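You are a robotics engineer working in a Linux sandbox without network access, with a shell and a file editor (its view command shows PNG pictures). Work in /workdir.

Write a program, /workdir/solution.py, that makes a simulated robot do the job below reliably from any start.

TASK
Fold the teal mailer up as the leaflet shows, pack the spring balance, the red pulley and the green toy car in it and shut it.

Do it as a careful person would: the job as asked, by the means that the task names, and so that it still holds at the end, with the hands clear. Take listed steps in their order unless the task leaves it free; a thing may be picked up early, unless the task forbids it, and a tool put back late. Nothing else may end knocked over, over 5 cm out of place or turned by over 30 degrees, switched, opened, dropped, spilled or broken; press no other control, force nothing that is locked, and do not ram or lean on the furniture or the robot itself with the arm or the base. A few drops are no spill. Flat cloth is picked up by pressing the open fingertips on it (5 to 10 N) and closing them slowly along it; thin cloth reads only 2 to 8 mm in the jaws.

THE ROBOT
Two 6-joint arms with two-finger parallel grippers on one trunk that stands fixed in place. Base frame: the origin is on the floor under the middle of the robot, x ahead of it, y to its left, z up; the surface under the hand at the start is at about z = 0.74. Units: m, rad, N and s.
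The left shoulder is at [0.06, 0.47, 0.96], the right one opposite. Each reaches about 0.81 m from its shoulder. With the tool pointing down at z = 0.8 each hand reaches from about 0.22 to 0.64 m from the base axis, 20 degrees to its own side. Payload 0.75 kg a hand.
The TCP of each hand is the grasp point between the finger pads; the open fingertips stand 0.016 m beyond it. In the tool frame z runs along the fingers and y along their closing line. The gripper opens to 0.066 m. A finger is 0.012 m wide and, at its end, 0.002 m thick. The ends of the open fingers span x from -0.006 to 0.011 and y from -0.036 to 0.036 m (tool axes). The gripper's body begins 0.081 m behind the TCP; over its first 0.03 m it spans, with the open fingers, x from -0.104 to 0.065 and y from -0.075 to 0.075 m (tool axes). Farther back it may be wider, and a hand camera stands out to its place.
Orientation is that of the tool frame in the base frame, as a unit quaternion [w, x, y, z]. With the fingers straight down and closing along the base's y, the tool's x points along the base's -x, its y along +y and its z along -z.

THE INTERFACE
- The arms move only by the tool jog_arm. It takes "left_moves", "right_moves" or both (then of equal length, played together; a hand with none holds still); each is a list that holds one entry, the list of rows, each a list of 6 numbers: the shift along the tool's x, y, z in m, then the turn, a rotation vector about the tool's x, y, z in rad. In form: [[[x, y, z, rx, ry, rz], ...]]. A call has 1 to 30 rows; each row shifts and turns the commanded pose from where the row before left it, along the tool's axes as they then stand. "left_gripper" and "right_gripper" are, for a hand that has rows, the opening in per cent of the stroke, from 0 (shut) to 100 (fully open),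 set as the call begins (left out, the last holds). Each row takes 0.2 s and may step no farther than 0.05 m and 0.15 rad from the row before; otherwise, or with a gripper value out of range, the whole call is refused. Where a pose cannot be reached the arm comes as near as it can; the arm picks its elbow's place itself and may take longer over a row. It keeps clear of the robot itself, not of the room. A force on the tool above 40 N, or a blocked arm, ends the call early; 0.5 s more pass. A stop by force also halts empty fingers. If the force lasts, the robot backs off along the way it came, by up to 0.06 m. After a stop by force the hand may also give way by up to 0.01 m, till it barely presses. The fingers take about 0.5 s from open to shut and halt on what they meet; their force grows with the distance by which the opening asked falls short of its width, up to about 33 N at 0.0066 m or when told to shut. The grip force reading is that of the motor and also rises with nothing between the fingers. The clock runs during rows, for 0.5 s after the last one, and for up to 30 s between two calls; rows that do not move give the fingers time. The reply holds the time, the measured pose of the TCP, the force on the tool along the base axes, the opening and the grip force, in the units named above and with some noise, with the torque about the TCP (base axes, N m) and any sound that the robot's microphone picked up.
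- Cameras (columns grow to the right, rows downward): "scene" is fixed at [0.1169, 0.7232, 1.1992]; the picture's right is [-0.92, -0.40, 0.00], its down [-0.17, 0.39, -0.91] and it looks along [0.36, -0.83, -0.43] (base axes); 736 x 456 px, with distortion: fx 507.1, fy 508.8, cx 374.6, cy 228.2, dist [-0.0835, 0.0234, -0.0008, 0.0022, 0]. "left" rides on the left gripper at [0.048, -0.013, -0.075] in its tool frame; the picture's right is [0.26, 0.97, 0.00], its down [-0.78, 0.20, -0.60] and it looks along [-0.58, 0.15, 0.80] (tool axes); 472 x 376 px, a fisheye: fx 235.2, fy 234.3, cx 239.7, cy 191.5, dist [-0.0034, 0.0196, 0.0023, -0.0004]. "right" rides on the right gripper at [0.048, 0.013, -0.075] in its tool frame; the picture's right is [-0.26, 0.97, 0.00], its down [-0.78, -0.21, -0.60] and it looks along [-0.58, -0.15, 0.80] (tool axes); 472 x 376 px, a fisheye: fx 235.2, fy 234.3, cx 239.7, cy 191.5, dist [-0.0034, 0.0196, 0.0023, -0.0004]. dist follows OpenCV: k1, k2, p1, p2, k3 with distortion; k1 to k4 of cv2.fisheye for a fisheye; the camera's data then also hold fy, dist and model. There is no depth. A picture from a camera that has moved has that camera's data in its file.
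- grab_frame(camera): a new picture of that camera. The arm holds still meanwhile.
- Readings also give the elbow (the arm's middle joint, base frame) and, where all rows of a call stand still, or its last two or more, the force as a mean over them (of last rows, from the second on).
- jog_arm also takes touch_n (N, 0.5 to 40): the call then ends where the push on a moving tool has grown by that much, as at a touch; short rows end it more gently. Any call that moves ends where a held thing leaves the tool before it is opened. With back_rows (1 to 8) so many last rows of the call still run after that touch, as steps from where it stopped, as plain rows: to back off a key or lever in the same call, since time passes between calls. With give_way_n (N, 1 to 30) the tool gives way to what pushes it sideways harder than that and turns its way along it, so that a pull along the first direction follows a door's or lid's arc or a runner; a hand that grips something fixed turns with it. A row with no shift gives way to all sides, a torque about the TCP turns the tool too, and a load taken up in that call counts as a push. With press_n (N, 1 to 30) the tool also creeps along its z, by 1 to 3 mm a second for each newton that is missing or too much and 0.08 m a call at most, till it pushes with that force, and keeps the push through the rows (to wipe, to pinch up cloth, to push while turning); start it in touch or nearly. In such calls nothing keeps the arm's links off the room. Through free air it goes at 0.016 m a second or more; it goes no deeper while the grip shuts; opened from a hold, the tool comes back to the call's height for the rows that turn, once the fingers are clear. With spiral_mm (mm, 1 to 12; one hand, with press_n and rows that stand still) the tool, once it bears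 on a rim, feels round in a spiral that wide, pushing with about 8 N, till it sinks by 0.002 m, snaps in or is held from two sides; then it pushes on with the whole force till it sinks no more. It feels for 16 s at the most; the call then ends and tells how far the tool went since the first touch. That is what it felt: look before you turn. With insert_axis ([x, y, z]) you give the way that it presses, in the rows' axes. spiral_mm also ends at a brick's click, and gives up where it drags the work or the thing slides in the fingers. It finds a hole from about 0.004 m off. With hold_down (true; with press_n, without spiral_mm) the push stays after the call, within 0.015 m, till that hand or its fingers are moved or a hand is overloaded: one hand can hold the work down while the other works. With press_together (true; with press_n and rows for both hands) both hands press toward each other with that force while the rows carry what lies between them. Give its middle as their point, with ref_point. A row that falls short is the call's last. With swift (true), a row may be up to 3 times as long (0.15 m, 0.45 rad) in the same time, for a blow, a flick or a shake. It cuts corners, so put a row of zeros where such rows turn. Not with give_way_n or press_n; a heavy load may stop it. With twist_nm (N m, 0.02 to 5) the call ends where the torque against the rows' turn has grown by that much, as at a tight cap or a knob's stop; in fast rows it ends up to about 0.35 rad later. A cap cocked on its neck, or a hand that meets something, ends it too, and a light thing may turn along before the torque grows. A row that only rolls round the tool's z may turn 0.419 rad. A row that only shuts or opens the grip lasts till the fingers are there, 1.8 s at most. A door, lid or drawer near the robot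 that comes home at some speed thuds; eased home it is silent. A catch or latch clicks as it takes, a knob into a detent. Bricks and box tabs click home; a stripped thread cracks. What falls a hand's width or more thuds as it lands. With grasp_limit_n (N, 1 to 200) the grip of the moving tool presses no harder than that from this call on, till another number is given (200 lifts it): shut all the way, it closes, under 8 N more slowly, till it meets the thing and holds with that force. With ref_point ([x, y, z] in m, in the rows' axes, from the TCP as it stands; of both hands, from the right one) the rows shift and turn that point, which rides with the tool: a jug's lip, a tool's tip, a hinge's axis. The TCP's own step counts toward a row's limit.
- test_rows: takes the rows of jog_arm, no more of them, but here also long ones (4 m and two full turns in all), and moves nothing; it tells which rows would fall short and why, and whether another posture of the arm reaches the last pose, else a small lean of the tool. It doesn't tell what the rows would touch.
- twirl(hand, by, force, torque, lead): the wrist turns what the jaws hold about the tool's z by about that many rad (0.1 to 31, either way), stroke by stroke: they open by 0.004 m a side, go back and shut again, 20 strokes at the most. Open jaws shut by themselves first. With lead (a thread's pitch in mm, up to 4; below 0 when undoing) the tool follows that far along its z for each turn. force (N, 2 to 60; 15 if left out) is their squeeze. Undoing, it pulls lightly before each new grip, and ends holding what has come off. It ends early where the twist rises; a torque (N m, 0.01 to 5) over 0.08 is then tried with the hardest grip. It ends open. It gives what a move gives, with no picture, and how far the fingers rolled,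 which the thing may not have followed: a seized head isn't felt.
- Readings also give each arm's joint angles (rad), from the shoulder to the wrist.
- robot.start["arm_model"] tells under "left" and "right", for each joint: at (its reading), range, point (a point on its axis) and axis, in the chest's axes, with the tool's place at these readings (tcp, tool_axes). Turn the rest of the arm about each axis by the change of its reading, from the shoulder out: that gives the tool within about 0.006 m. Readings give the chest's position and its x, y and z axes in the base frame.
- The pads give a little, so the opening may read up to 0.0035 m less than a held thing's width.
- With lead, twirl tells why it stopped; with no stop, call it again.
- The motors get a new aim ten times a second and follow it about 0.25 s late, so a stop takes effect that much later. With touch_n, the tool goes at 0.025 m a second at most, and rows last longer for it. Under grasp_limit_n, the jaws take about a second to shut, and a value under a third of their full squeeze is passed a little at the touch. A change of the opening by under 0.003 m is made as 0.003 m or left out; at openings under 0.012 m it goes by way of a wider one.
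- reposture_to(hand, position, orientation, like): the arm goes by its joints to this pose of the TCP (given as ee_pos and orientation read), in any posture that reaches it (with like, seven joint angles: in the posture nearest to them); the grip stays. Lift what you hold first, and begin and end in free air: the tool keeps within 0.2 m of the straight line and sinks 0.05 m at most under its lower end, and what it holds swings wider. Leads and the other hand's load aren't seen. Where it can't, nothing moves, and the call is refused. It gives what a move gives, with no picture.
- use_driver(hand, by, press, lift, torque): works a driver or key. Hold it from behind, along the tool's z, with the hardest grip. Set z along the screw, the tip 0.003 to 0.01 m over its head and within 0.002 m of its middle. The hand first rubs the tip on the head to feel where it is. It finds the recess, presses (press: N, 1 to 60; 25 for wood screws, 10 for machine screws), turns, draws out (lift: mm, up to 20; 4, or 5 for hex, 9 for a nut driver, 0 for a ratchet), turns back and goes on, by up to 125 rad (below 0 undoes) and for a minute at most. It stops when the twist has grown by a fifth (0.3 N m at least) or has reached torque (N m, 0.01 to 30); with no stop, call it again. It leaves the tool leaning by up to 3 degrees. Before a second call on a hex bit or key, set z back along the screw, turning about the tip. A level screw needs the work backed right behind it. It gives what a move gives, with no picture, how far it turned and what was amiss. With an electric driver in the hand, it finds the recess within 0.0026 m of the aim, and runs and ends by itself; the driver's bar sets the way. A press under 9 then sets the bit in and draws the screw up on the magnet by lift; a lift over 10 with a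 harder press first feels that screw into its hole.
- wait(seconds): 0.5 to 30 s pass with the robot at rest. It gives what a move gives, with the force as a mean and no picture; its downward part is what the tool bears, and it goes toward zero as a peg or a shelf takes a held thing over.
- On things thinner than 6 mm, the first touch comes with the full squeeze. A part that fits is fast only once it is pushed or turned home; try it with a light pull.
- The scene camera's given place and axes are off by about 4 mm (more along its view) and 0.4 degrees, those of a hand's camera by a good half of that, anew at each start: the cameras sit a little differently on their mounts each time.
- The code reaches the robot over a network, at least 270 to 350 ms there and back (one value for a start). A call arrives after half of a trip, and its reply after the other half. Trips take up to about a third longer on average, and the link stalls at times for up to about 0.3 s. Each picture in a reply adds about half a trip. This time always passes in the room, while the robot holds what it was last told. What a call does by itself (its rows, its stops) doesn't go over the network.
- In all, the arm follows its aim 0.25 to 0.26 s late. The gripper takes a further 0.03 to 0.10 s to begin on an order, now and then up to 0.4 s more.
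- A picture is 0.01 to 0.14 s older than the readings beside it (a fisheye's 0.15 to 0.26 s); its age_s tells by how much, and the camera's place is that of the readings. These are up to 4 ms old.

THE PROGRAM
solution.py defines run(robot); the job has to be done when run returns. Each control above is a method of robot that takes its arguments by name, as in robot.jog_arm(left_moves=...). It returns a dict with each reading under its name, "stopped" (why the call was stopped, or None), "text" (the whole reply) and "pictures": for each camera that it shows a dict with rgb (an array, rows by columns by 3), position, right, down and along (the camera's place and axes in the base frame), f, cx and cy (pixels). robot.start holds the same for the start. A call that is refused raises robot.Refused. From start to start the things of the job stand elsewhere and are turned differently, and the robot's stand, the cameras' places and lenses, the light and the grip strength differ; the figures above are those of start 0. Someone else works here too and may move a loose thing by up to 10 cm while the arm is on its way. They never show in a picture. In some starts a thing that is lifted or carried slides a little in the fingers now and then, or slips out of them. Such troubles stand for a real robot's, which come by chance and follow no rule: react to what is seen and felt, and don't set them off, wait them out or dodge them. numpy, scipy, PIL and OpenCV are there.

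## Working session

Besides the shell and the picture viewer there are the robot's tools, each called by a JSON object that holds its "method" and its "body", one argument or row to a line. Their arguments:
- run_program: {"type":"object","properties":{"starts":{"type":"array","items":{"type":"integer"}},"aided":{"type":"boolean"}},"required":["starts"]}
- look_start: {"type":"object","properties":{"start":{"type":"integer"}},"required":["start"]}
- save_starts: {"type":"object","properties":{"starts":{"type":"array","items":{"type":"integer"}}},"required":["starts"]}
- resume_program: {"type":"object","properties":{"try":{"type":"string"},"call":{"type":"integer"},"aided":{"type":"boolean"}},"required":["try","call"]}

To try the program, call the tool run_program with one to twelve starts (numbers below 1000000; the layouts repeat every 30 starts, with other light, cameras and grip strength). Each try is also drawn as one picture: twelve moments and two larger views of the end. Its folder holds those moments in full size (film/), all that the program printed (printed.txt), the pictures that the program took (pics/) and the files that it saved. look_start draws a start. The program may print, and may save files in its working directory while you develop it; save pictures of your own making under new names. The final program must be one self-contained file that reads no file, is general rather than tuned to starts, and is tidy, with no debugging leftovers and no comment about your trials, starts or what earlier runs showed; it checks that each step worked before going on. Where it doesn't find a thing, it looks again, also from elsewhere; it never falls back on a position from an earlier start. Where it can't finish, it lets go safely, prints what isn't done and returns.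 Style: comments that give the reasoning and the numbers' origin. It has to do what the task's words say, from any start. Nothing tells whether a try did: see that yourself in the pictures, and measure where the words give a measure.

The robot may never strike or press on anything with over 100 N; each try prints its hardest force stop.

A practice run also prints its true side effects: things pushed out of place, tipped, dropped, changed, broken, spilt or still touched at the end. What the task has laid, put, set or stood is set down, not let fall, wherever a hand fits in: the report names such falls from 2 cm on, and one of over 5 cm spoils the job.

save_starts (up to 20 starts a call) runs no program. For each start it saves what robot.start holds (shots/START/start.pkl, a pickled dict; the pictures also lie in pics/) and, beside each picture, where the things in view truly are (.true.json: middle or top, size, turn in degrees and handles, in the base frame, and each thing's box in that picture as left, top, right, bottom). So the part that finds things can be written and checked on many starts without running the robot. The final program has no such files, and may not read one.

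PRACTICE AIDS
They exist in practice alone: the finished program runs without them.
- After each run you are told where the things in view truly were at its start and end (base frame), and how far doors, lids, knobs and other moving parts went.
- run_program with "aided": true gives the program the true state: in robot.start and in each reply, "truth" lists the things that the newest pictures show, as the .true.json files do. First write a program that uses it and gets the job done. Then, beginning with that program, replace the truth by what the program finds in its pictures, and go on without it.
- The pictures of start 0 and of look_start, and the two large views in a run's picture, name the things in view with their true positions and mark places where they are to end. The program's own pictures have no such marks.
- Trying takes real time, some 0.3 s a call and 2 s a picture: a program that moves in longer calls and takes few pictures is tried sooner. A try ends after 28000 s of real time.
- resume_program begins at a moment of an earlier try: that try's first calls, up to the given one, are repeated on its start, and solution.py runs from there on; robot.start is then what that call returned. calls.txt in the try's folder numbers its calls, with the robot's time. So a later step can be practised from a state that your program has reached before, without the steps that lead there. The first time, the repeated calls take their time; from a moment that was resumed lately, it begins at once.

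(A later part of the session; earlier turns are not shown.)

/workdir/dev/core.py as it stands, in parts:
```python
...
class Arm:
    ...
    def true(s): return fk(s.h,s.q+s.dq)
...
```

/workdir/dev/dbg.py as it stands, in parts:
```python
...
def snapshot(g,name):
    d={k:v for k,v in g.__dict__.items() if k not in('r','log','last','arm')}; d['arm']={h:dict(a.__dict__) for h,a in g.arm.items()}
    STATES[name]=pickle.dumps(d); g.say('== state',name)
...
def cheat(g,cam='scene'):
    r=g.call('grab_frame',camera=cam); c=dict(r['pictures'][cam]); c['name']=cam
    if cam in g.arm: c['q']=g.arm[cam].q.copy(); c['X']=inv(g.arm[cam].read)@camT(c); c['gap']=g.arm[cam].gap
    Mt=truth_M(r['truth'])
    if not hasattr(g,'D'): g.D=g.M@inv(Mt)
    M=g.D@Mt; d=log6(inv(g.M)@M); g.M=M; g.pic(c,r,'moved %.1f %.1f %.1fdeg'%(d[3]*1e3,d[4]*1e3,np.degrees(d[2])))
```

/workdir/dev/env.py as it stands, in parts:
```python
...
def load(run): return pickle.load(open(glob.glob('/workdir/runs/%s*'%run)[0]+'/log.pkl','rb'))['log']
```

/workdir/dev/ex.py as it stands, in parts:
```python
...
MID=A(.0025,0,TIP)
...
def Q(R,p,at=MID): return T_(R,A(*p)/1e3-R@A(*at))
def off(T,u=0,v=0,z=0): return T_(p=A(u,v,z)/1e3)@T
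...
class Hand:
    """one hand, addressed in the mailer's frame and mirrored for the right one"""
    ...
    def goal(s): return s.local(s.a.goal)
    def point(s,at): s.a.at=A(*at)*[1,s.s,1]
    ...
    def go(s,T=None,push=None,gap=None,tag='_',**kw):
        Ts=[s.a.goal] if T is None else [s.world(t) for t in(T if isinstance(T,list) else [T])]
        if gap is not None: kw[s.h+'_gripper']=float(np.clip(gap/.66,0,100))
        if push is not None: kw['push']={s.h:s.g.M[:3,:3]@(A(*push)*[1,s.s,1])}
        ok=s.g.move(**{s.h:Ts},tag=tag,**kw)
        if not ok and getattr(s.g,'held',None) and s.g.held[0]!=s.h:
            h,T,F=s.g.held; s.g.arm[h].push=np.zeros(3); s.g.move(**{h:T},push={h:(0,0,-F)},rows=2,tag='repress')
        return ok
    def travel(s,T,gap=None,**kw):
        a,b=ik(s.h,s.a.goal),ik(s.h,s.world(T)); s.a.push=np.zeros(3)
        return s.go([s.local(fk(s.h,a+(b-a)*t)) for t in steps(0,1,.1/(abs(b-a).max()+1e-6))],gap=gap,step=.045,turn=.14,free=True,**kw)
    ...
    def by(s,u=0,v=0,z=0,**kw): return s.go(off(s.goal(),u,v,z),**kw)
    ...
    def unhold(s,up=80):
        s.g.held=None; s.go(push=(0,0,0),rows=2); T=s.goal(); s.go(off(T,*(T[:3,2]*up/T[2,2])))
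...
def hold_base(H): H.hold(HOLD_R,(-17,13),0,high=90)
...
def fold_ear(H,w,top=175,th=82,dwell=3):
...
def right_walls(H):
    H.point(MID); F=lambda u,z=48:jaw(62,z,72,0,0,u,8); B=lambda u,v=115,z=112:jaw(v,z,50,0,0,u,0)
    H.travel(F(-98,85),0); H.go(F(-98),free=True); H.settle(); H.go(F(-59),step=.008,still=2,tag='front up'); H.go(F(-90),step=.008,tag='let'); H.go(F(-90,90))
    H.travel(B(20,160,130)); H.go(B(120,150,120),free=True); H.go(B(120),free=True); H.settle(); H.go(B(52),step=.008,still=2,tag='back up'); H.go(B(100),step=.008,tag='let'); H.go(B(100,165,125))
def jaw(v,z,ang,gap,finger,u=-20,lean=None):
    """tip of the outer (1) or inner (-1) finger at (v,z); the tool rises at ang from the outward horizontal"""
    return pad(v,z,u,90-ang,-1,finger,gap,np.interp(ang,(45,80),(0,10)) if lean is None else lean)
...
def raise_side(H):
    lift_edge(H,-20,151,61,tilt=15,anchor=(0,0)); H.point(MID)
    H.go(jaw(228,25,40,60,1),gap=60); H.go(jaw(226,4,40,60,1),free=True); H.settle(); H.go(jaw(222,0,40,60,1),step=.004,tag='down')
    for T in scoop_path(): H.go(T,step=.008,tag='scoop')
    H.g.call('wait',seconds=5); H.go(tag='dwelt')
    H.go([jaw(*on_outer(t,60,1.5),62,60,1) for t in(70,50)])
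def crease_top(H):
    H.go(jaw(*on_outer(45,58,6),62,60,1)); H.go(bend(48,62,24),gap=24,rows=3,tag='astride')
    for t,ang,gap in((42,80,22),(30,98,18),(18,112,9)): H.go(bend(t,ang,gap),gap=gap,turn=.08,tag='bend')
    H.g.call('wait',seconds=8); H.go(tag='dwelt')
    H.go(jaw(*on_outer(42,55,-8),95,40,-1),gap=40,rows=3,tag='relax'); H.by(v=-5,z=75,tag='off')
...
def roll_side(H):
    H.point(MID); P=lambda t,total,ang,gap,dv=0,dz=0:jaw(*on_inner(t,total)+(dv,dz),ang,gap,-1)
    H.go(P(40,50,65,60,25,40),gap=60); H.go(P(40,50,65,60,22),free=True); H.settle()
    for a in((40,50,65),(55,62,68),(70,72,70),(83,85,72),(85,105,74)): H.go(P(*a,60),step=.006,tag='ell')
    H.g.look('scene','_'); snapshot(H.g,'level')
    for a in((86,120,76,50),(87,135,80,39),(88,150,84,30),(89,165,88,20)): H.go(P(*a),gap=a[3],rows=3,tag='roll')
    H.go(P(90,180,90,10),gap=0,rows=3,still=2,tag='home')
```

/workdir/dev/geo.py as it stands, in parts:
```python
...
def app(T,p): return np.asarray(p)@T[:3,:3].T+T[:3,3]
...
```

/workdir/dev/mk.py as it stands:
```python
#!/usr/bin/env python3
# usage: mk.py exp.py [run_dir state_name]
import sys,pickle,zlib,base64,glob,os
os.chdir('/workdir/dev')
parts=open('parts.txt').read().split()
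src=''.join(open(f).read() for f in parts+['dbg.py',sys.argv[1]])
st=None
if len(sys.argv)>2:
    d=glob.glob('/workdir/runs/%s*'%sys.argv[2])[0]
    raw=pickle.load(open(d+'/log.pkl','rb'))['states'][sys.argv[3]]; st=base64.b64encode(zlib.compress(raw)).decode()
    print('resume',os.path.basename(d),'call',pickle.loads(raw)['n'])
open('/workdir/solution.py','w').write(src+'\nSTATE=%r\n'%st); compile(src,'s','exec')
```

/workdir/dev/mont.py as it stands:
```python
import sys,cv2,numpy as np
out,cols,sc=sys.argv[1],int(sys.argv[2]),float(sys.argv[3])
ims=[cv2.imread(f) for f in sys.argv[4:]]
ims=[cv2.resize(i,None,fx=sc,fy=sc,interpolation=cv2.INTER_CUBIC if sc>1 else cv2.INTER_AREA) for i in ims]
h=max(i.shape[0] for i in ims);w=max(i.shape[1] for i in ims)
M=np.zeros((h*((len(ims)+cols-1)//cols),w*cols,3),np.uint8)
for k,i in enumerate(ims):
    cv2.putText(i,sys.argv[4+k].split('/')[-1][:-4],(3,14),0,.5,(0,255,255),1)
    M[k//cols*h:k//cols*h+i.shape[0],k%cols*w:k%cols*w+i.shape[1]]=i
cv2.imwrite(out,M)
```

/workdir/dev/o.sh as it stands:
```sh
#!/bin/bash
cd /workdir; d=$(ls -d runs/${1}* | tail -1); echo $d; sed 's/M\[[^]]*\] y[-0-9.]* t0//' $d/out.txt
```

{"method": "resume_program", "body": {
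  "try": "runs/032_start23",
  "call": 201,
  "aided": true
}}

```text
start 23: the program ran to its end; ended at 482 s after 19 calls; force stops 0; side effects: kit box is still touched; kit box flap is still touched; picture: runs/035_start23/film.png
truly, at the start (base frame, m): teal mailer middle [0.343, 0.072, 0.741], turned -95.0 degrees; spring balance middle [0.44, -0.339, 0.77], turned 4.0 degrees; teal mailer inside top [0.347, 0.071, 0.743], turned -95.0 degrees; red pulley middle [0.433, -0.269, 0.77], turned 4.0 degrees; green toy car middle [0.442, -0.409, 0.774], turned 4.0 degrees; green car rear left wheel middle [0.419, -0.4, 0.768], turned to 0.0 degrees (shut 0.0, open 360.0); goods board middle [0.437, -0.339, 0.754], turned 4.0 degrees; green car front left wheel middle [0.465, -0.397, 0.768], turned to 0.0 degrees (shut 0.0, open 360.0); teal mailer back wall middle [0.426, 0.064, 0.741], turned to -0.0 degrees (shut 90.0, open 0.0); teal mailer right outer wall middle [0.332, -0.046, 0.741], turned to -0.0 degrees (shut 90.0, open 0.0); teal mailer right back ear middle [0.415, -0.044, 0.741], turned to 0.0 degrees (shut 90.0, open 0.0); teal mailer front wall middle [0.26, 0.079, 0.741], turned to 0.0 degrees (shut 90.0, open 0.0); teal mailer right wall top middle [0.329, -0.079, 0.741], turned to 0.0 degrees (shut 90.0, open 0.0); teal mailer right front ear middle [0.251, -0.029, 0.741], turned to -0.0 degrees (shut 90.0, open 0.0); teal mailer right inner wall middle [0.326, -0.111, 0.741], turned to 0.0 degrees (shut 90.0, open 0.0); teal mailer lid middle [0.508, 0.056, 0.741], turned to -0.0 degrees (shut 90.0, open 0.0)
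truly, at the end (base frame, m): teal mailer middle [0.343, 0.071, 0.741], turned -96.0 degrees; spring balance middle [0.44, -0.339, 0.77], turned 4.0 degrees; teal mailer inside top [0.347, 0.07, 0.743], turned -96.0 degrees; red pulley middle [0.433, -0.269, 0.77], turned 4.0 degrees; teal mailer left wall top middle [0.352, 0.155, 0.801], turned to 79.0 degrees (shut 90.0, open 0.0); teal mailer left inner wall middle [0.351, 0.152, 0.773], turned to 100.2 degrees (shut 90.0, open 0.0); teal mailer left front ear middle [0.321, 0.158, 0.771], turned to 89.5 degrees (shut 90.0, open 0.0); teal mailer left outer wall middle [0.352, 0.159, 0.771], turned to 89.6 degrees (shut 90.0, open 0.0); teal mailer front wall middle [0.288, 0.076, 0.771], turned to 87.8 degrees (shut 90.0, open 0.0); teal mailer left back ear middle [0.383, 0.152, 0.771], turned to 89.5 degrees (shut 90.0, open 0.0); teal mailer back wall middle [0.398, 0.065, 0.771], turned to 87.7 degrees (shut 90.0, open 0.0); teal mailer left lid wing middle [0.413, 0.162, 0.853], turned to 1.4 degrees (shut 90.0, open 0.0); teal mailer right front ear middle [0.277, -0.032, 0.77], turned to -1.3 degrees (shut 90.0, open 0.0); teal mailer right outer wall middle [0.331, -0.047, 0.742], turned to 0.1 degrees (shut 90.0, open 0.0); teal mailer right back ear middle [0.387, -0.043, 0.77], turned to -1.2 degrees (shut 90.0, open 0.0); teal mailer lid middle [0.403, 0.064, 0.853], turned to -1.8 degrees (shut 90.0, open 0.0)
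truly, parts that move: green car rear left wheel turns from 0 (shut) to 360 (open) degrees: 0 at the start, 0 to 0 on the way, 0 at the end; green car front left wheel turns from 0 (shut) to 360 (open) degrees: 0 at the start, 0 to 0 on the way, 0 at the end; teal mailer back wall turns from 90 (shut) to 0 (open) degrees: -0 at the start, -0 to 87.7 on the way, 87.7 at the end; teal mailer right outer wall turns from 90 (shut) to 0 (open) degrees: -0 at the start, -0 to 0.1 on the way, 0.1 at the end; teal mailer right back ear turns from 90 (shut) to 0 (open) degrees: 0 at the start, -1.2 to 0 on the way, -1.2 at the end; teal mailer front wall turns from 90 (shut) to 0 (open) degrees: 0 at the start, 0 to 87.8 on the way, 87.8 at the end; teal mailer right wall top turns from 90 (shut) to 0 (open) degrees: 0 at the start, 0 to 0 on the way, 0 at the end; teal mailer right front ear turns from 90 (shut) to 0 (open) degrees: -0 at the start, -1.4 to -0 on the way, -1.3 at the end
```

```bash
cd /workdir; dev/o.sh | cut -c1-200
```

```text
runs/035_start23
206 light l at[-18.8  82.8  40.8] e[ 1.2 -0.2  0.8] F[ 1 -1  0] g8.6  back:83 bearL:90 fearL:90 front:83 innerL:112 outerL:90 topL:68
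207    ! heard: click, click
207 drag l at[-19.4  83.2  35.6] e[ 0.6 -1.3  1.6] F[ 3 -3 17] g9.1  back:84 bearL:90 fearL:90 front:85 innerL:101 outerL:90 topL:80
208 drag l at[-19.6  83.   30.8] e[ 0.4 -1.5  2.8] F[ 3 -3 18] g9.0  back:86 bearL:90 fearL:90 front:87 innerL:101 outerL:90 topL:80
209 drag l at[-19.8  82.8  24.7] e[ 0.2 -1.7  2.7] F[ 2 -3 17] g9.0  back:86 bearL:90 fearL:90 front:87 innerL:101 outerL:90 topL:80
210 drag l at[-20.2  82.9  18.2] e[-0.2 -1.6  2.2] F[ 2 -3 18] g9.1  back:86 bearL:90 fearL:90 front:87 innerL:101 outerL:90 topL:80
212 open l at[-19.   83.2  18.3] e[ 1.  -1.3  2.3] F[-2  1  3] g39.7  back:86 bearL:90 fearL:90 front:88 innerL:100 outerL:90 topL:79
214 pull1 l at[-18.6  99.   53.1] e[ 1.4 -1.   1.1] F[ 4 -6 -4] g40.3  back:88 bearL:90 fearL:90 front:88 innerL:100 outerL:90 topL:79
215 pull2 l at[-18.9  99.3  53.1] e[ 1.1 -0.7  1.1] F[ 5 -8 -4] g40.6  back:88 bearL:90 fearL:90 front:88 innerL:100 outerL:90 topL:79
216 pull4 l at[-19.   99.5  52.9] e[ 1.  -0.5  0.9] F[ 3 -7  4] g41.0  back:88 bearL:90 fearL:90 front:88 innerL:100 outerL:90 topL:79
217 pull7 l at[-18.8 100.5  52.6] e[1.2 0.5 0.6] F[-1 -9  5] g41.8  back:88 bearL:90 fearL:90 front:88 innerL:100 outerL:90 topL:79
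218 pull10 l at[-18.8 101.   52.5] e[1.2 1.  0.5] F[  0 -14   6] g42.2  back:88 bearL:90 fearL:90 front:88 innerL:100 outerL:90 topL:79
219 pull14 l at[-18.6 103.5  52.2] e[1.4 3.5 0.2] F[  0 -14   7] g42.6  back:88 bearL:90 fearL:90 front:88 innerL:100 outerL:90 topL:80
220 let l at[-15.8  90.3  49.7] e[ 4.2 10.3 -2.3] F[-4  8  0] g39.7  back:88 bearL:90 fearL:90 front:88 innerL:100 outerL:90 topL:79
```

```bash
cd /workdir
python3 - <<'E'
import json,glob
for i in range(30):
    T={}
    for f in glob.glob('shots/%d/pics/*.true.json'%i):
        for t in json.load(open(f))['things']: T[t['name']]=t
    m=T['teal mailer']; b=T.get('goods board')
    print(i,m['centre'][:2],m['yaw']+90,'| board',b and (b['centre'][:2],b['yaw']),'|',[(k,v.get('centre',[0,0])[:2]) for k,v in T.items() if not k.startswith(('teal','goods','green','red p','spring'))])
print(T['goods board'],T['spring balance'],T['red pulley'],T['green toy car'])
E
python3 dev/mont.py dev/z.png 5 0.55 $(for i in 0 1 2 3 4 5 6 7 8 9 10 11 12 13 14 15 16 17 18 19; do echo shots/$i/pics/000_scene.png; done)
```

```text
0 [0.385, 0.084] 23.0 | board ([0.467, -0.256], -58.0) | []
1 [0.346, 0.104] -14.0 | board ([0.532, -0.315], -89.0) | []
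2 [0.366, 0.119] 27.0 | board ([0.464, -0.249], -119.0) | []
3 [0.3, 0.051] -2.0 | board None | []
4 [0.355, 0.019] 2.0 | board None | []
5 [0.409, 0.173] 12.0 | board None | []
6 [0.35, 0.167] 13.0 | board None | []
7 [0.337, 0.187] 17.0 | board ([0.421, -0.319], 125.0) | []
8 [0.35, 0.091] 23.0 | board ([0.454, -0.232], -58.0) | []
9 [0.358, 0.17] -17.0 | board ([0.379, -0.27], -32.0) | []
10 [0.313, 0.082] 5.0 | board None | []
11 [0.351, 0.073] -21.0 | board None | []
12 [0.31, 0.051] -14.0 | board None | []
13 [0.275, 0.096] -34.0 | board ([0.4, -0.288], 127.0) | []
14 [0.307, 0.131] -5.0 | board ([0.461, -0.215], -24.0) | []
15 [0.367, 0.167] 10.0 | board None | []
16 [0.276, 0.056] 17.0 | board ([0.416, -0.29], 172.0) | []
17 [0.307, 0.064] -18.0 | board ([0.427, -0.241], -105.0) | []
18 [0.361, 0.218] -15.0 | board ([0.388, -0.14], -35.0) | []
19 [0.303, 0.12] -2.0 | board ([0.375, -0.282], -102.0) | []
20 [0.38, 0.157] 7.0 | board ([0.417, -0.226], 91.0) | []
21 [0.308, 0.051] -23.0 | board ([0.365, -0.279], -10.0) | []
22 [0.327, 0.147] 15.0 | board None | []
23 [0.343, 0.072] -5.0 | board ([0.437, -0.339], 4.0) | []
24 [0.354, 0.082] -2.0 | board None | []
25 [0.357, 0.169] 12.0 | board ([0.409, -0.287], 55.0) | []
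26 [0.367, 0.124] 7.0 | board ([0.486, -0.277], -83.0) | []
27 [0.321, 0.103] 20.0 | board ([0.481, -0.264], -22.0) | []
28 [0.313, 0.167] 14.0 | board ([0.468, -0.253], 32.0) | []
29 [0.312, 0.103] -9.0 | board ([0.399, -0.226], -41.0) | []
{'name': 'goods board', 'centre': [0.399, -0.226, 0.754], 'size': [0.16, 0.22, 0.029], 'yaw': -41.0, 'tilt': 0, 'foot_top_z': [0.74, 0.769], 'box': [-3, 5, 143, 148]} {'name': 'spring balance', 'centre': [0.401, -0.228, 0.77], 'size': [0.119, 0.02, 0.017], 'yaw': -41.0, 'tilt': 0, 'foot_top_z': [0.762, 0.779], 'box': [35, 88, 69, 133]} {'name': 'red pulley', 'centre': [0.445, -0.174, 0.77], 'size': [0.051, 0.034, 0.017], 'yaw': -41.0, 'tilt': 0, 'foot_top_z': [0.762, 0.779], 'box': [69, 124, 86, 134]} {'name': 'green toy car', 'centre': [0.353, -0.279, 0.774], 'size': [0.076, 0.03, 0.016], 'yaw': -41.0, 'tilt': 0, 'foot_top_z': [0.765, 0.782], 'box': [13, 60, 46, 106]}
```

View /workdir/dev/z.png

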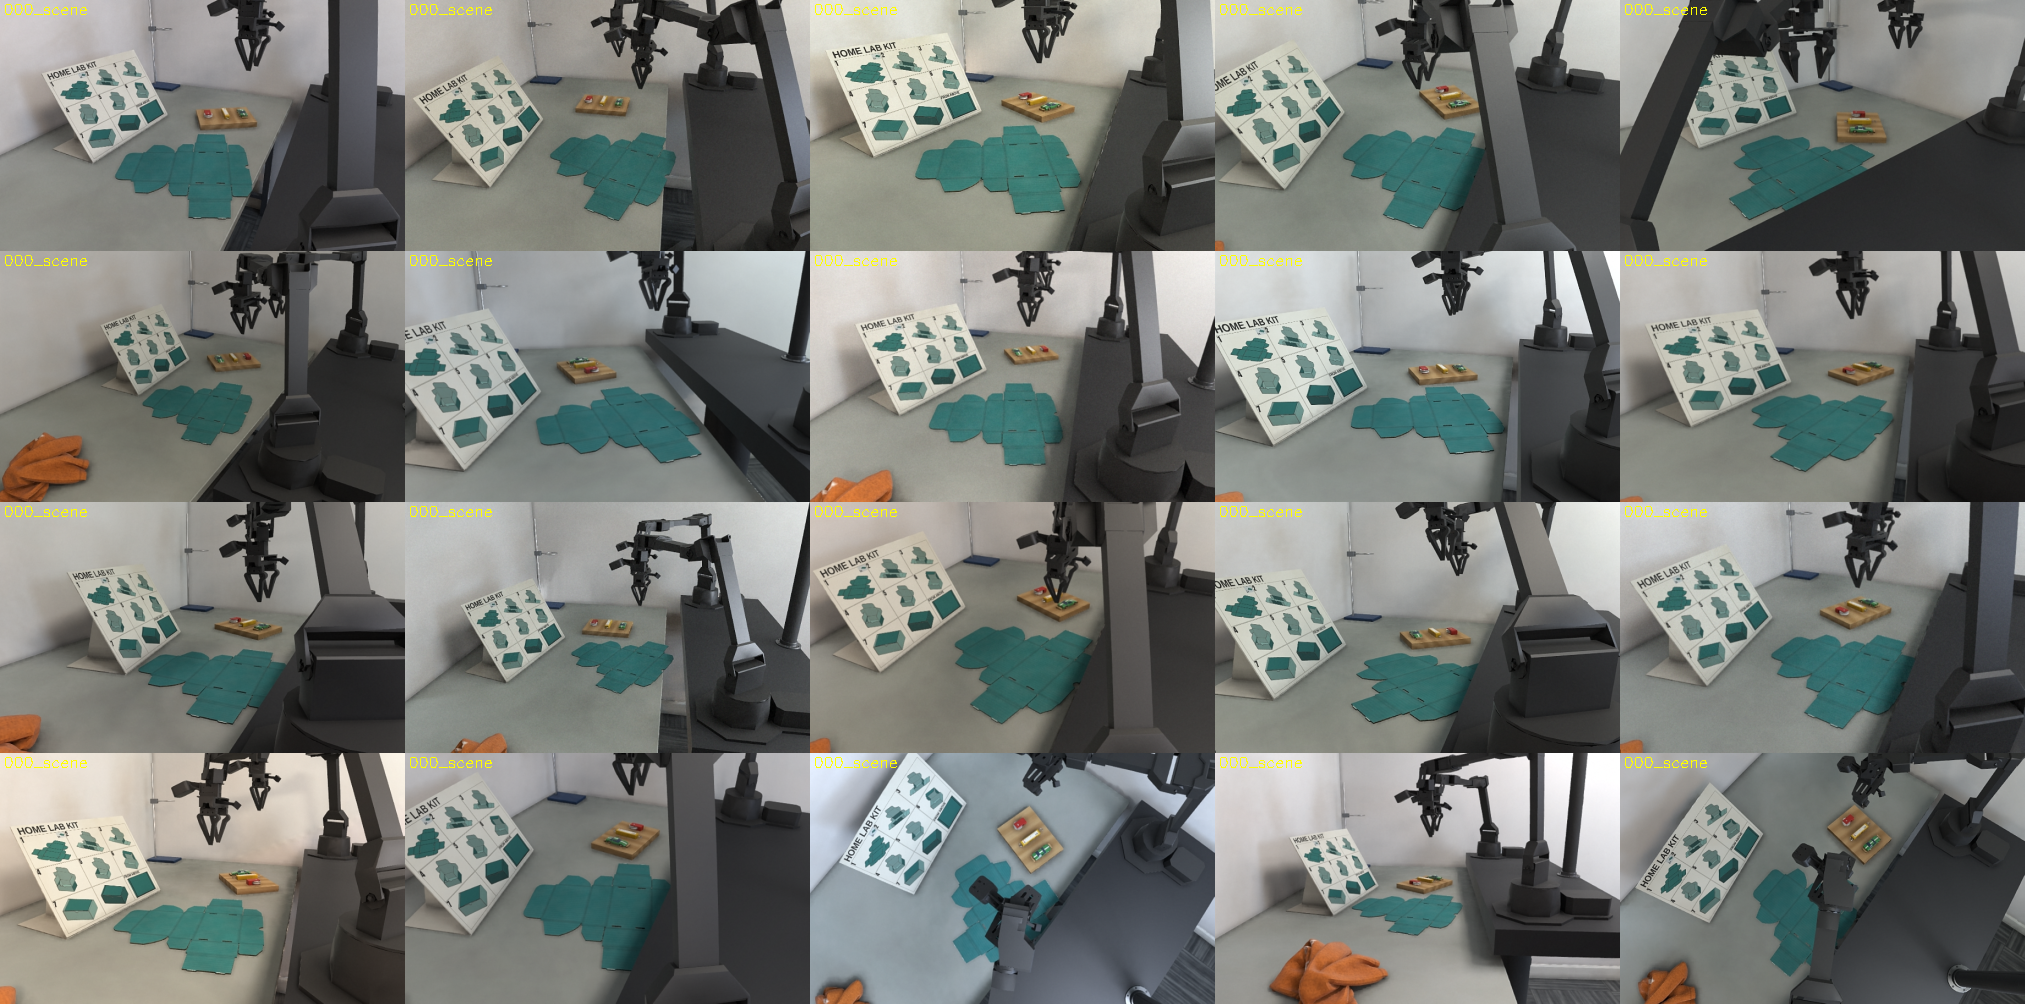

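```bash
cd /workdir; cat >> dev/ex.py <<'E'
    H.go(gap=24,still=1); H.go(jaw(83,36,90,24,0)); H.go(gap=0,still=5,grasp_limit_n=8,tag='_light')
    for z in(28,20): H.go(jaw(84.5,z,90,24,0),push=(0,0,-14),rows=3,still=1,tag='drag')
    H.go(push=(0,0,0),rows=2); H.go(gap=36,still=2,grasp_limit_n=200); H.by(z=75,tag='away')
HUB=jaw(200,150,60,0,0,-10,0)
def withdraw(H):
    T=H.goal(); H.point(MID); H.go(off(T,0,0,max(0,110-app(T,MID)[2]*1e3))); H.go(Q(H.goal()[:3,:3],(-10,200,150))); H.travel(HUB)
def side_wall(H): raise_side(H); crease_top(H); roll_side(H)
E
sed -i "s/    H.g.look('scene','_'); snapshot(H.g,'level')//" dev/ex.py
cat > dev/e2.py <<'E'
VERB=True
def main(g):
    L,R=Hand(g,'left'),Hand(g,'right'); withdraw(L); R.unhold(); withdraw(R); cheat(g)
    hold_base(L); fold_ear(R,-1,150,84,20); fold_ear(R,1,150,84,20); withdraw(R); cheat(g); snapshot(g,'earsR')
    right_walls(R); withdraw(R); cheat(g); snapshot(g,'upright')
    side_wall(R); withdraw(R); L.unhold(); withdraw(L); cheat(g); snapshot(g,'sideR')
    hold_base(R); side_wall(L); withdraw(L); R.unhold(); withdraw(R); cheat(g); snapshot(g,'sideL')
E
dev/mk.py e2.py 031 earsL
```

```text
resume 031_start23 call 120
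```

{"method": "resume_program", "body": {
  "try": "runs/031_start23",
  "call": 120,
  "aided": true
}}

```text
start 23: the program ran to its end; ended at 704 s after 194 calls; force stops 1, the hardest at 43 N; side effects: none; picture: runs/036_start23/film.png
truly, at the start (base frame, m): teal mailer middle [0.343, 0.072, 0.741], turned -95.0 degrees; spring balance middle [0.44, -0.339, 0.77], turned 4.0 degrees; teal mailer inside top [0.347, 0.071, 0.743], turned -95.0 degrees; red pulley middle [0.433, -0.269, 0.77], turned 4.0 degrees; green toy car middle [0.442, -0.409, 0.774], turned 4.0 degrees; green car rear left wheel middle [0.419, -0.4, 0.768], turned to 0.0 degrees (shut 0.0, open 360.0); goods board middle [0.437, -0.339, 0.754], turned 4.0 degrees; green car front left wheel middle [0.465, -0.397, 0.768], turned to 0.0 degrees (shut 0.0, open 360.0); teal mailer back wall middle [0.426, 0.064, 0.741], turned to -0.0 degrees (shut 90.0, open 0.0); teal mailer right outer wall middle [0.332, -0.046, 0.741], turned to -0.0 degrees (shut 90.0, open 0.0); teal mailer right back ear middle [0.415, -0.044, 0.741], turned to 0.0 degrees (shut 90.0, open 0.0); teal mailer front wall middle [0.26, 0.079, 0.741], turned to 0.0 degrees (shut 90.0, open 0.0); teal mailer right wall top middle [0.329, -0.079, 0.741], turned to 0.0 degrees (shut 90.0, open 0.0); teal mailer right front ear middle [0.251, -0.029, 0.741], turned to -0.0 degrees (shut 90.0, open 0.0); teal mailer right inner wall middle [0.326, -0.111, 0.741], turned to 0.0 degrees (shut 90.0, open 0.0); teal mailer lid middle [0.508, 0.056, 0.741], turned to -0.0 degrees (shut 90.0, open 0.0)
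truly, at the end (base frame, m): teal mailer middle [0.358, 0.126, 0.741], turned -99.0 degrees; spring balance middle [0.44, -0.339, 0.77], turned 4.0 degrees; teal mailer inside top [0.362, 0.125, 0.743], turned -99.0 degrees; red pulley middle [0.433, -0.269, 0.77], turned 4.0 degrees; green toy car middle [0.442, -0.409, 0.774], turned 4.0 degrees; teal mailer left lid wing middle [0.447, 0.211, 0.852], turned to -0.0 degrees (shut 90.0, open 0.0); teal mailer right lid wing middle [0.415, 0.017, 0.852], turned to 1.4 degrees (shut 90.0, open 0.0); teal mailer right inner wall middle [0.33, -0.053, 0.754], turned to 9.2 degrees (shut 90.0, open 0.0); teal mailer left inner wall middle [0.387, 0.307, 0.742], turned to -0.0 degrees (shut 90.0, open 0.0); teal mailer right wall top middle [0.335, -0.023, 0.742], turned to 12.3 degrees (shut 90.0, open 0.0); teal mailer right front ear middle [0.285, 0.028, 0.769], turned to -1.3 degrees (shut 90.0, open 0.0); teal mailer left wall top middle [0.382, 0.275, 0.742], turned to -0.0 degrees (shut 90.0, open 0.0); teal mailer left front ear middle [0.339, 0.218, 0.772], turned to 83.2 degrees (shut 90.0, open 0.0); teal mailer right back ear middle [0.38, 0.035, 0.773], turned to 87.3 degrees (shut 90.0, open 0.0); teal mailer left back ear middle [0.407, 0.205, 0.773], turned to 86.7 degrees (shut 90.0, open 0.0); teal mailer right outer wall middle [0.34, 0.009, 0.742], turned to 0.0 degrees (shut 90.0, open 0.0)
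truly, parts that move: green car rear left wheel turns from 0 (shut) to 360 (open) degrees: 0 at the start, 0 to 0 on the way, 0 at the end; green car front left wheel turns from 0 (shut) to 360 (open) degrees: 0 at the start, 0 to 0 on the way, 0 at the end; teal mailer back wall turns from 90 (shut) to 0 (open) degrees: -0 at the start, -0 to 88.7 on the way, 79.5 at the end; teal mailer right outer wall turns from 90 (shut) to 0 (open) degrees: -0 at the start, -0.1 to 2.7 on the way, 0 at the end; teal mailer right back ear turns from 90 (shut) to 0 (open) degrees: 0 at the start, -1.3 to 146.3 on the way, 87.3 at the end; teal mailer front wall turns from 90 (shut) to 0 (open) degrees: 0 at the start, 0 to 92.6 on the way, 84.2 at the end; teal mailer right wall top turns from 90 (shut) to 0 (open) degrees: 0 at the start, -0.7 to 64.5 on the way, 12.3 at the end; teal mailer right front ear turns from 90 (shut) to 0 (open) degrees: -0 at the start, -1.4 to -0 on the way, -1.3 at the end
```

```bash
cd /workdir; dev/o.sh | grep -v -E ' (touch|side|up|off|scoop|ear90|ear140) ' | sed 's/back:/b/;s/front:/f/;s/ear//g;s/inner/i/g;s/outer/o/g;s/top/t/g' | cut -c1-170
```

```text
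runs/036_start23
129 pic scene moved 1.0 1.2 0.0deg  bL:87 fL:83
135 hold l at[-16.4  13.2   2.2] e[ 0.6  0.2 -0.8] F[ 5 -5 12] g0.0  b76 bL:87 fL:83 f78
137    ! right hand out of reach, approached as far as the arm can: row 1 (row 1: the arm would meet the robot's body; short by 0.018 m and 0.017 rad)
138 repress l at[-17.3  14.7   1.9] e[-0.3  1.7 -1.1] F[ 2 -2 15] g0.0  b76 bL:87 fL:83 f78
139    ! right hand out of reach, approached as far as the arm can: row 1 (row 1: the arm would meet the robot's body; short by 0.031 m and 0.017 rad)
140 repress l at[-17.2  14.3   1.8] e[-0.2  1.3 -1.2] F[ 0  2 20] g0.0  b76 bL:87 fL:83 f78
141    ! right hand out of reach, approached as far as the arm can: row 1 (row 1: the arm would meet the robot's body; short by 0.03 m and 0.035 rad)
142 repress l at[-17.3  14.6   1.9] e[-0.3  1.6 -1.1] F[ 3 -2 15] g0.0  b76 bL:87 fL:83 f78
143    ! right hand out of reach, approached as far as the arm can: row 1 (row 1: the arm would meet the robot's body; short by 0.028 m and 0.052 rad)
143 150 r at[ -83.1 -162.1   57.4] e[0. 0. 0.] F[-1 -2  1] g0.0  b76 bL:87 fL:83 f78
144 repress l at[-17.5  14.7   1.9] e[-0.5  1.7 -1.1] F[ 0  1 19] g0.0  b76 bL:87 fL:83 f78
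146 dwelt r at[ -81.4 -159.    61.1] e[1.7 3.1 3.6] F[ 2  3 -4] g0.0  b76 bL:87 fL:83 f78
147    ! right hand out of reach, approached as far as the arm can: row 1 (row 1: the arm would meet the robot's body; short by 0.01 m and 0.017 rad)
148 repress l at[-17.6  14.9   1.8] e[-0.6  1.9 -1.2] F[ 0  1 20] g0.0  b76 bL:87 fL:83 f78
149 back r at[ -69.6 -205.1  108.7] e[ 4.9  2.9 -0. ] F[ 2  2 -3] g0.0  b76 bL:87 fL:83 f78
155 150 r at[ 29.9 -57.8  18.3] e[-1.6 -0.4  1.3] F[-2 -4  3] g0.0  b75 bL:87 bR:143 fL:83 f78
157 dwelt r at[ 31.1 -56.8  17.4] e[-0.3  0.6  0.4] F[0 1 1] g0.0  b75 bL:87 bR:146 fL:83 f78
159 back r at[  27.5 -160.4   78.9] e[4.1 0.7 2.5] F[ 3  2 -3] g0.0  b75 bL:87 bR:88 fL:83 f78
163 pic scene moved -1.9 1.8 -0.0deg  b75 bL:87 bR:88 fL:83 f78
163 == state sR
169 let r at[-89.4 -59.1  52.8] e[0.6 2.9 4.8] F[ 2  6 -3] g0.0  b75 bL:87 bR:88 fL:83 f84
177 let r at[  99.4 -113.2  112.9] e[-0.6  1.8  0.9] F[-3 -4  1] g0.0  b83 bL:87 bR:88 fL:83 f84
182 pic scene moved 0.0 0.0 0.0deg  b83 bL:87 bR:88 fL:83 f84
182 == state upright
190 arc r at[ -17.6 -197.2   41.7] e[2.4 3.2 5.2] F[-2 -9  2] g65.9  b82 bL:87 bR:88 fL:83 f84 iR:26 tR:15
196 down r at[ -19.4 -205.8   24.4] e[ 0.6 -3.1  1.4] F[ -4 -12  15] g59.0  b82 bL:87 bR:88 fL:83 f84 iR:8
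197    ! stped in row 3 (right hand): the force on the tool passed its limit at 43 N (the readings are from after the st); the commanded pose is now the measured one
198 repress l at[-12.5  11.4   4.6] e[2.7 0.2 1.6] F[1 0 1] g0.0  b82 bL:87 bR:88 fL:83 f84 iR:8
204 dwelt r at[-20.8 -63.1  74.1] e[-0.8 -2.  -1.5] F[-2 -5  0] g60.3  b80 bL:87 bR:87 fL:83 f84 iR:26 oR:3 tR:64
207 astride r at[ -21.6 -132.7   39.9] e[-1.6 -0.3  4.4] F[ 2  4 -3] g24.0  b80 bL:87 bR:87 fL:83 f84 iR:13 tR:35
208 bend r at[ -21.3 -136.7   36.1] e[-1.3 -0.   0.6] F[-2 -4  2] g21.0  b80 bL:87 bR:87 fL:83 f84 iR:11 tR:30
209 bend r at[ -20.6 -141.4   31. ] e[-0.6  0.   0.9] F[-1 -5  2] g17.9  b80 bL:87 bR:87 fL:83 f84 iR:8 tR:22
210 bend r at[ -19.2 -141.3   21.1] e[0.8 0.1 0.4] F[-2 -6  2] g8.0  b80 bL:87 bR:87 fL:83 f84 iR:5 tR:10
212 dwelt r at[ -22.3 -140.1   19.8] e[-2.3  1.2 -0.8] F[-1 -5  2] g8.2  b80 bL:87 bR:87 fL:83 f84 iR:5 tR:9
213 relax r at[ -22.8 -142.3   49.4] e[-2.8  1.4  3.4] F[ 2  6 -2] g40.2  b80 bL:87 bR:87 fL:83 f84 iR:9 tR:16
219 ell r at[ -21.5 -165.3   72.7] e[-1.5 -1.9 -1.8] F[-1 -3  1] g60.2  b80 bL:87 bR:87 fL:83 f84 iR:9 tR:16
220 ell r at[ -20.7 -132.5   80.1] e[-0.7 -1.8 -2.2] F[-2 -4  1] g60.2  b80 bL:87 bR:87 fL:83 f84 iR:9 tR:16
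221 ell r at[ -20.8 -102.    76.4] e[-0.8 -1.3 -1.9] F[-1 -4  0] g60.2  b80 bL:87 bR:87 fL:83 f84 iR:9 tR:16
222 ell r at[-21.2 -79.3  62.5] e[-1.2 -1.4 -0.9] F[-2 -5  1] g60.2  b80 bL:87 bR:87 fL:83 f84 iR:9 tR:16
223 ell r at[-21.9 -75.9  44.8] e[-1.9 -1.1 -2. ] F[-2 -5  1] g60.2  b80 bL:87 bR:87 fL:83 f84 iR:9 tR:16
224 roll r at[-20.6 -72.3  36.8] e[-0.6  0.  -1.2] F[-2 -5  2] g50.1  b80 bL:87 bR:87 fL:83 f84 iR:9 tR:16
225 roll r at[-19.1 -73.4  29.2] e[ 0.9 -1.2 -1.7] F[-2 -5  1] g39.0  b80 bL:87 bR:87 fL:83 f84 iR:9 tR:16
226 roll r at[-18.7 -76.3  22.8] e[ 1.3 -0.9 -2.2] F[-1 -6  1] g30.1  b80 bL:87 bR:87 fL:83 f84 iR:9 tR:16
227 roll r at[-18.7 -80.8  18.2] e[ 1.3 -1.1 -2.9] F[-2 -6  1] g20.2  b80 bL:87 bR:87 fL:83 f84 iR:9 tR:16
228 home r at[-17.2 -86.1  17.5] e[ 2.8 -1.2 -1.9] F[-2 -6  2] g0.0  b80 bL:87 bR:87 fL:83 f84 iR:9 tR:16
232 drag r at[-24.9 -96.8   8.2] e[ -4.9 -12.3 -19.8] F[-1  1  4] g0.0  b80 bL:87 bR:87 fL:83 f84 iR:9 tR:8
233 drag r at[-22.7 -95.    5.8] e[ -2.7 -10.5 -14.2] F[-1  2 14] g0.3  b80 bL:87 bR:87 fL:83 f84 iR:6
236 away r at[-21.1 -83.6 102.4] e[-1.1  0.9  7.4] F[ 1  1 -2] g36.0  b80 bL:87 bR:87 fL:83 f84 iR:9 tR:12
245 pic scene moved 9.1 54.9 -2.9deg  bL:87 fL:83 iR:9 tR:12
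245 == state sideR
251 hold r at[-16.5 -13.1   4.2] e[ 0.5 -0.1  1.2] F[ 1  7 19] g0.0  b80 bL:87 bR:87 fL:83 f84 tR:12
259 arc l at[-14.5 176.2  48.4] e[  5.5 -18.1  11.9] F[ 1  0 -3] g65.9  b80 bL:87 bR:87 fL:83 f84
266 down l at[-13.1 195.2  29. ] e[ 6.9 -7.5  6. ] F[-3  1  2] g60.0  b80 bL:87 bR:87 fL:83 f84
273 dwelt l at[-16.8  58.4  83.9] e[ 3.2 -2.8  8.3] F[1 0 2] g60.0  b80 bL:87 bR:87 fL:83 f84
276 astride l at[-13.  126.6  44.7] e[ 7.  -5.9  9.2] F[1 1 2] g24.0  b80 bL:87 bR:87 fL:83 f84
277 bend l at[-10.9 130.1  46.8] e[ 9.1 -6.6 11.3] F[-1 -1 -2] g21.0  b80 bL:87 bR:87 fL:83 f84
278 bend l at[-12.2 136.4  39.3] e[ 7.8 -5.   9.2] F[-3  2  1] g17.9  b80 bL:87 bR:87 fL:83 f84
279 bend l at[-10.8 136.7  29.6] e[ 9.2 -4.7  9. ] F[-3  4  2] g8.0  b80 bL:87 bR:87 fL:83 f84
281 dwelt l at[-15.7 137.   27.5] e[ 4.3 -4.4  6.8] F[ 1 -1  0] g8.0  b80 bL:87 bR:87 fL:83 f84
282 relax l at[-13.9 138.2  56.3] e[ 6.1 -5.4 10.4] F[ 4 -2 -1] g40.0  b80 bL:87 bR:87 fL:83 f84
288 ell l at[-12.9 156.3  81.7] e[ 7.1 -7.1  7.1] F[-3  1  0] g60.0  b80 bL:87 bR:87 fL:83 f84
289 ell l at[-11.7 127.6  94.5] e[ 8.3 -3.  12.2] F[ 0  1 -2] g60.0  b80 bL:87 bR:87 fL:83 f84
290 ell l at[-13.   97.   84.5] e[ 7.  -3.7  6.3] F[-3  2  1] g60.0  b80 bL:87 bR:87 fL:83 f84
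291 ell l at[-10.7  73.3  70.3] e[ 9.3 -4.5  6.9] F[-2  2  0] g60.0  b80 bL:87 bR:87 fL:83 f84
292 ell l at[-11.6  68.9  54.4] e[ 8.4 -5.9  7.6] F[-3  1  1] g60.0  b80 bL:87 bR:87 fL:83 f84
293 roll l at[-11.3  66.   46. ] e[ 8.7 -6.3  8. ] F[-2  2  1] g49.9  b80 bL:87 bR:87 fL:83 f84
294 roll l at[-8.8 66.4 39.7] e[11.2 -5.8  8.8] F[-2  1  2] g39.0  b80 bL:87 bR:87 fL:86 f83
295 roll l at[-9.7 69.7 33.8] e[10.3 -5.7  8.8] F[-3  2  1] g30.1  b80 bL:87 bR:87 fL:87 f83
296 roll l at[-9.8 74.3 29.8] e[10.2 -5.4  8.7] F[-3  3  2] g20.2  b80 bL:87 bR:87 fL:88 f82
297 home l at[-8.8 80.5 29.3] e[11.2 -4.4  9.9] F[-3  3  2] g1.9  b80 bL:87 bR:87 fL:90 f82
301 drag l at[-7.8 84.  32. ] e[12.2 -0.5  4. ] F[ 8 -2  8] g2.9  b80 bL:87 bR:87 fL:85 f92
302 drag l at[-10.8  83.1  22.9] e[ 9.2 -1.4  2.9] F[ 4 -2  8] g3.0  b80 bL:87 bR:87 fL:86 f93
305 away l at[-12.3  79.2 111.6] e[ 7.7 -5.3 16.6] F[ 0  1 -3] g35.5  b80 bL:87 bR:87 fL:83 f84 tR:12
314 pic scene moved 1.7 -0.6 -1.1deg  bL:87 bR:87 fL:83 iR:9 tR:12
314 == state sideL
```

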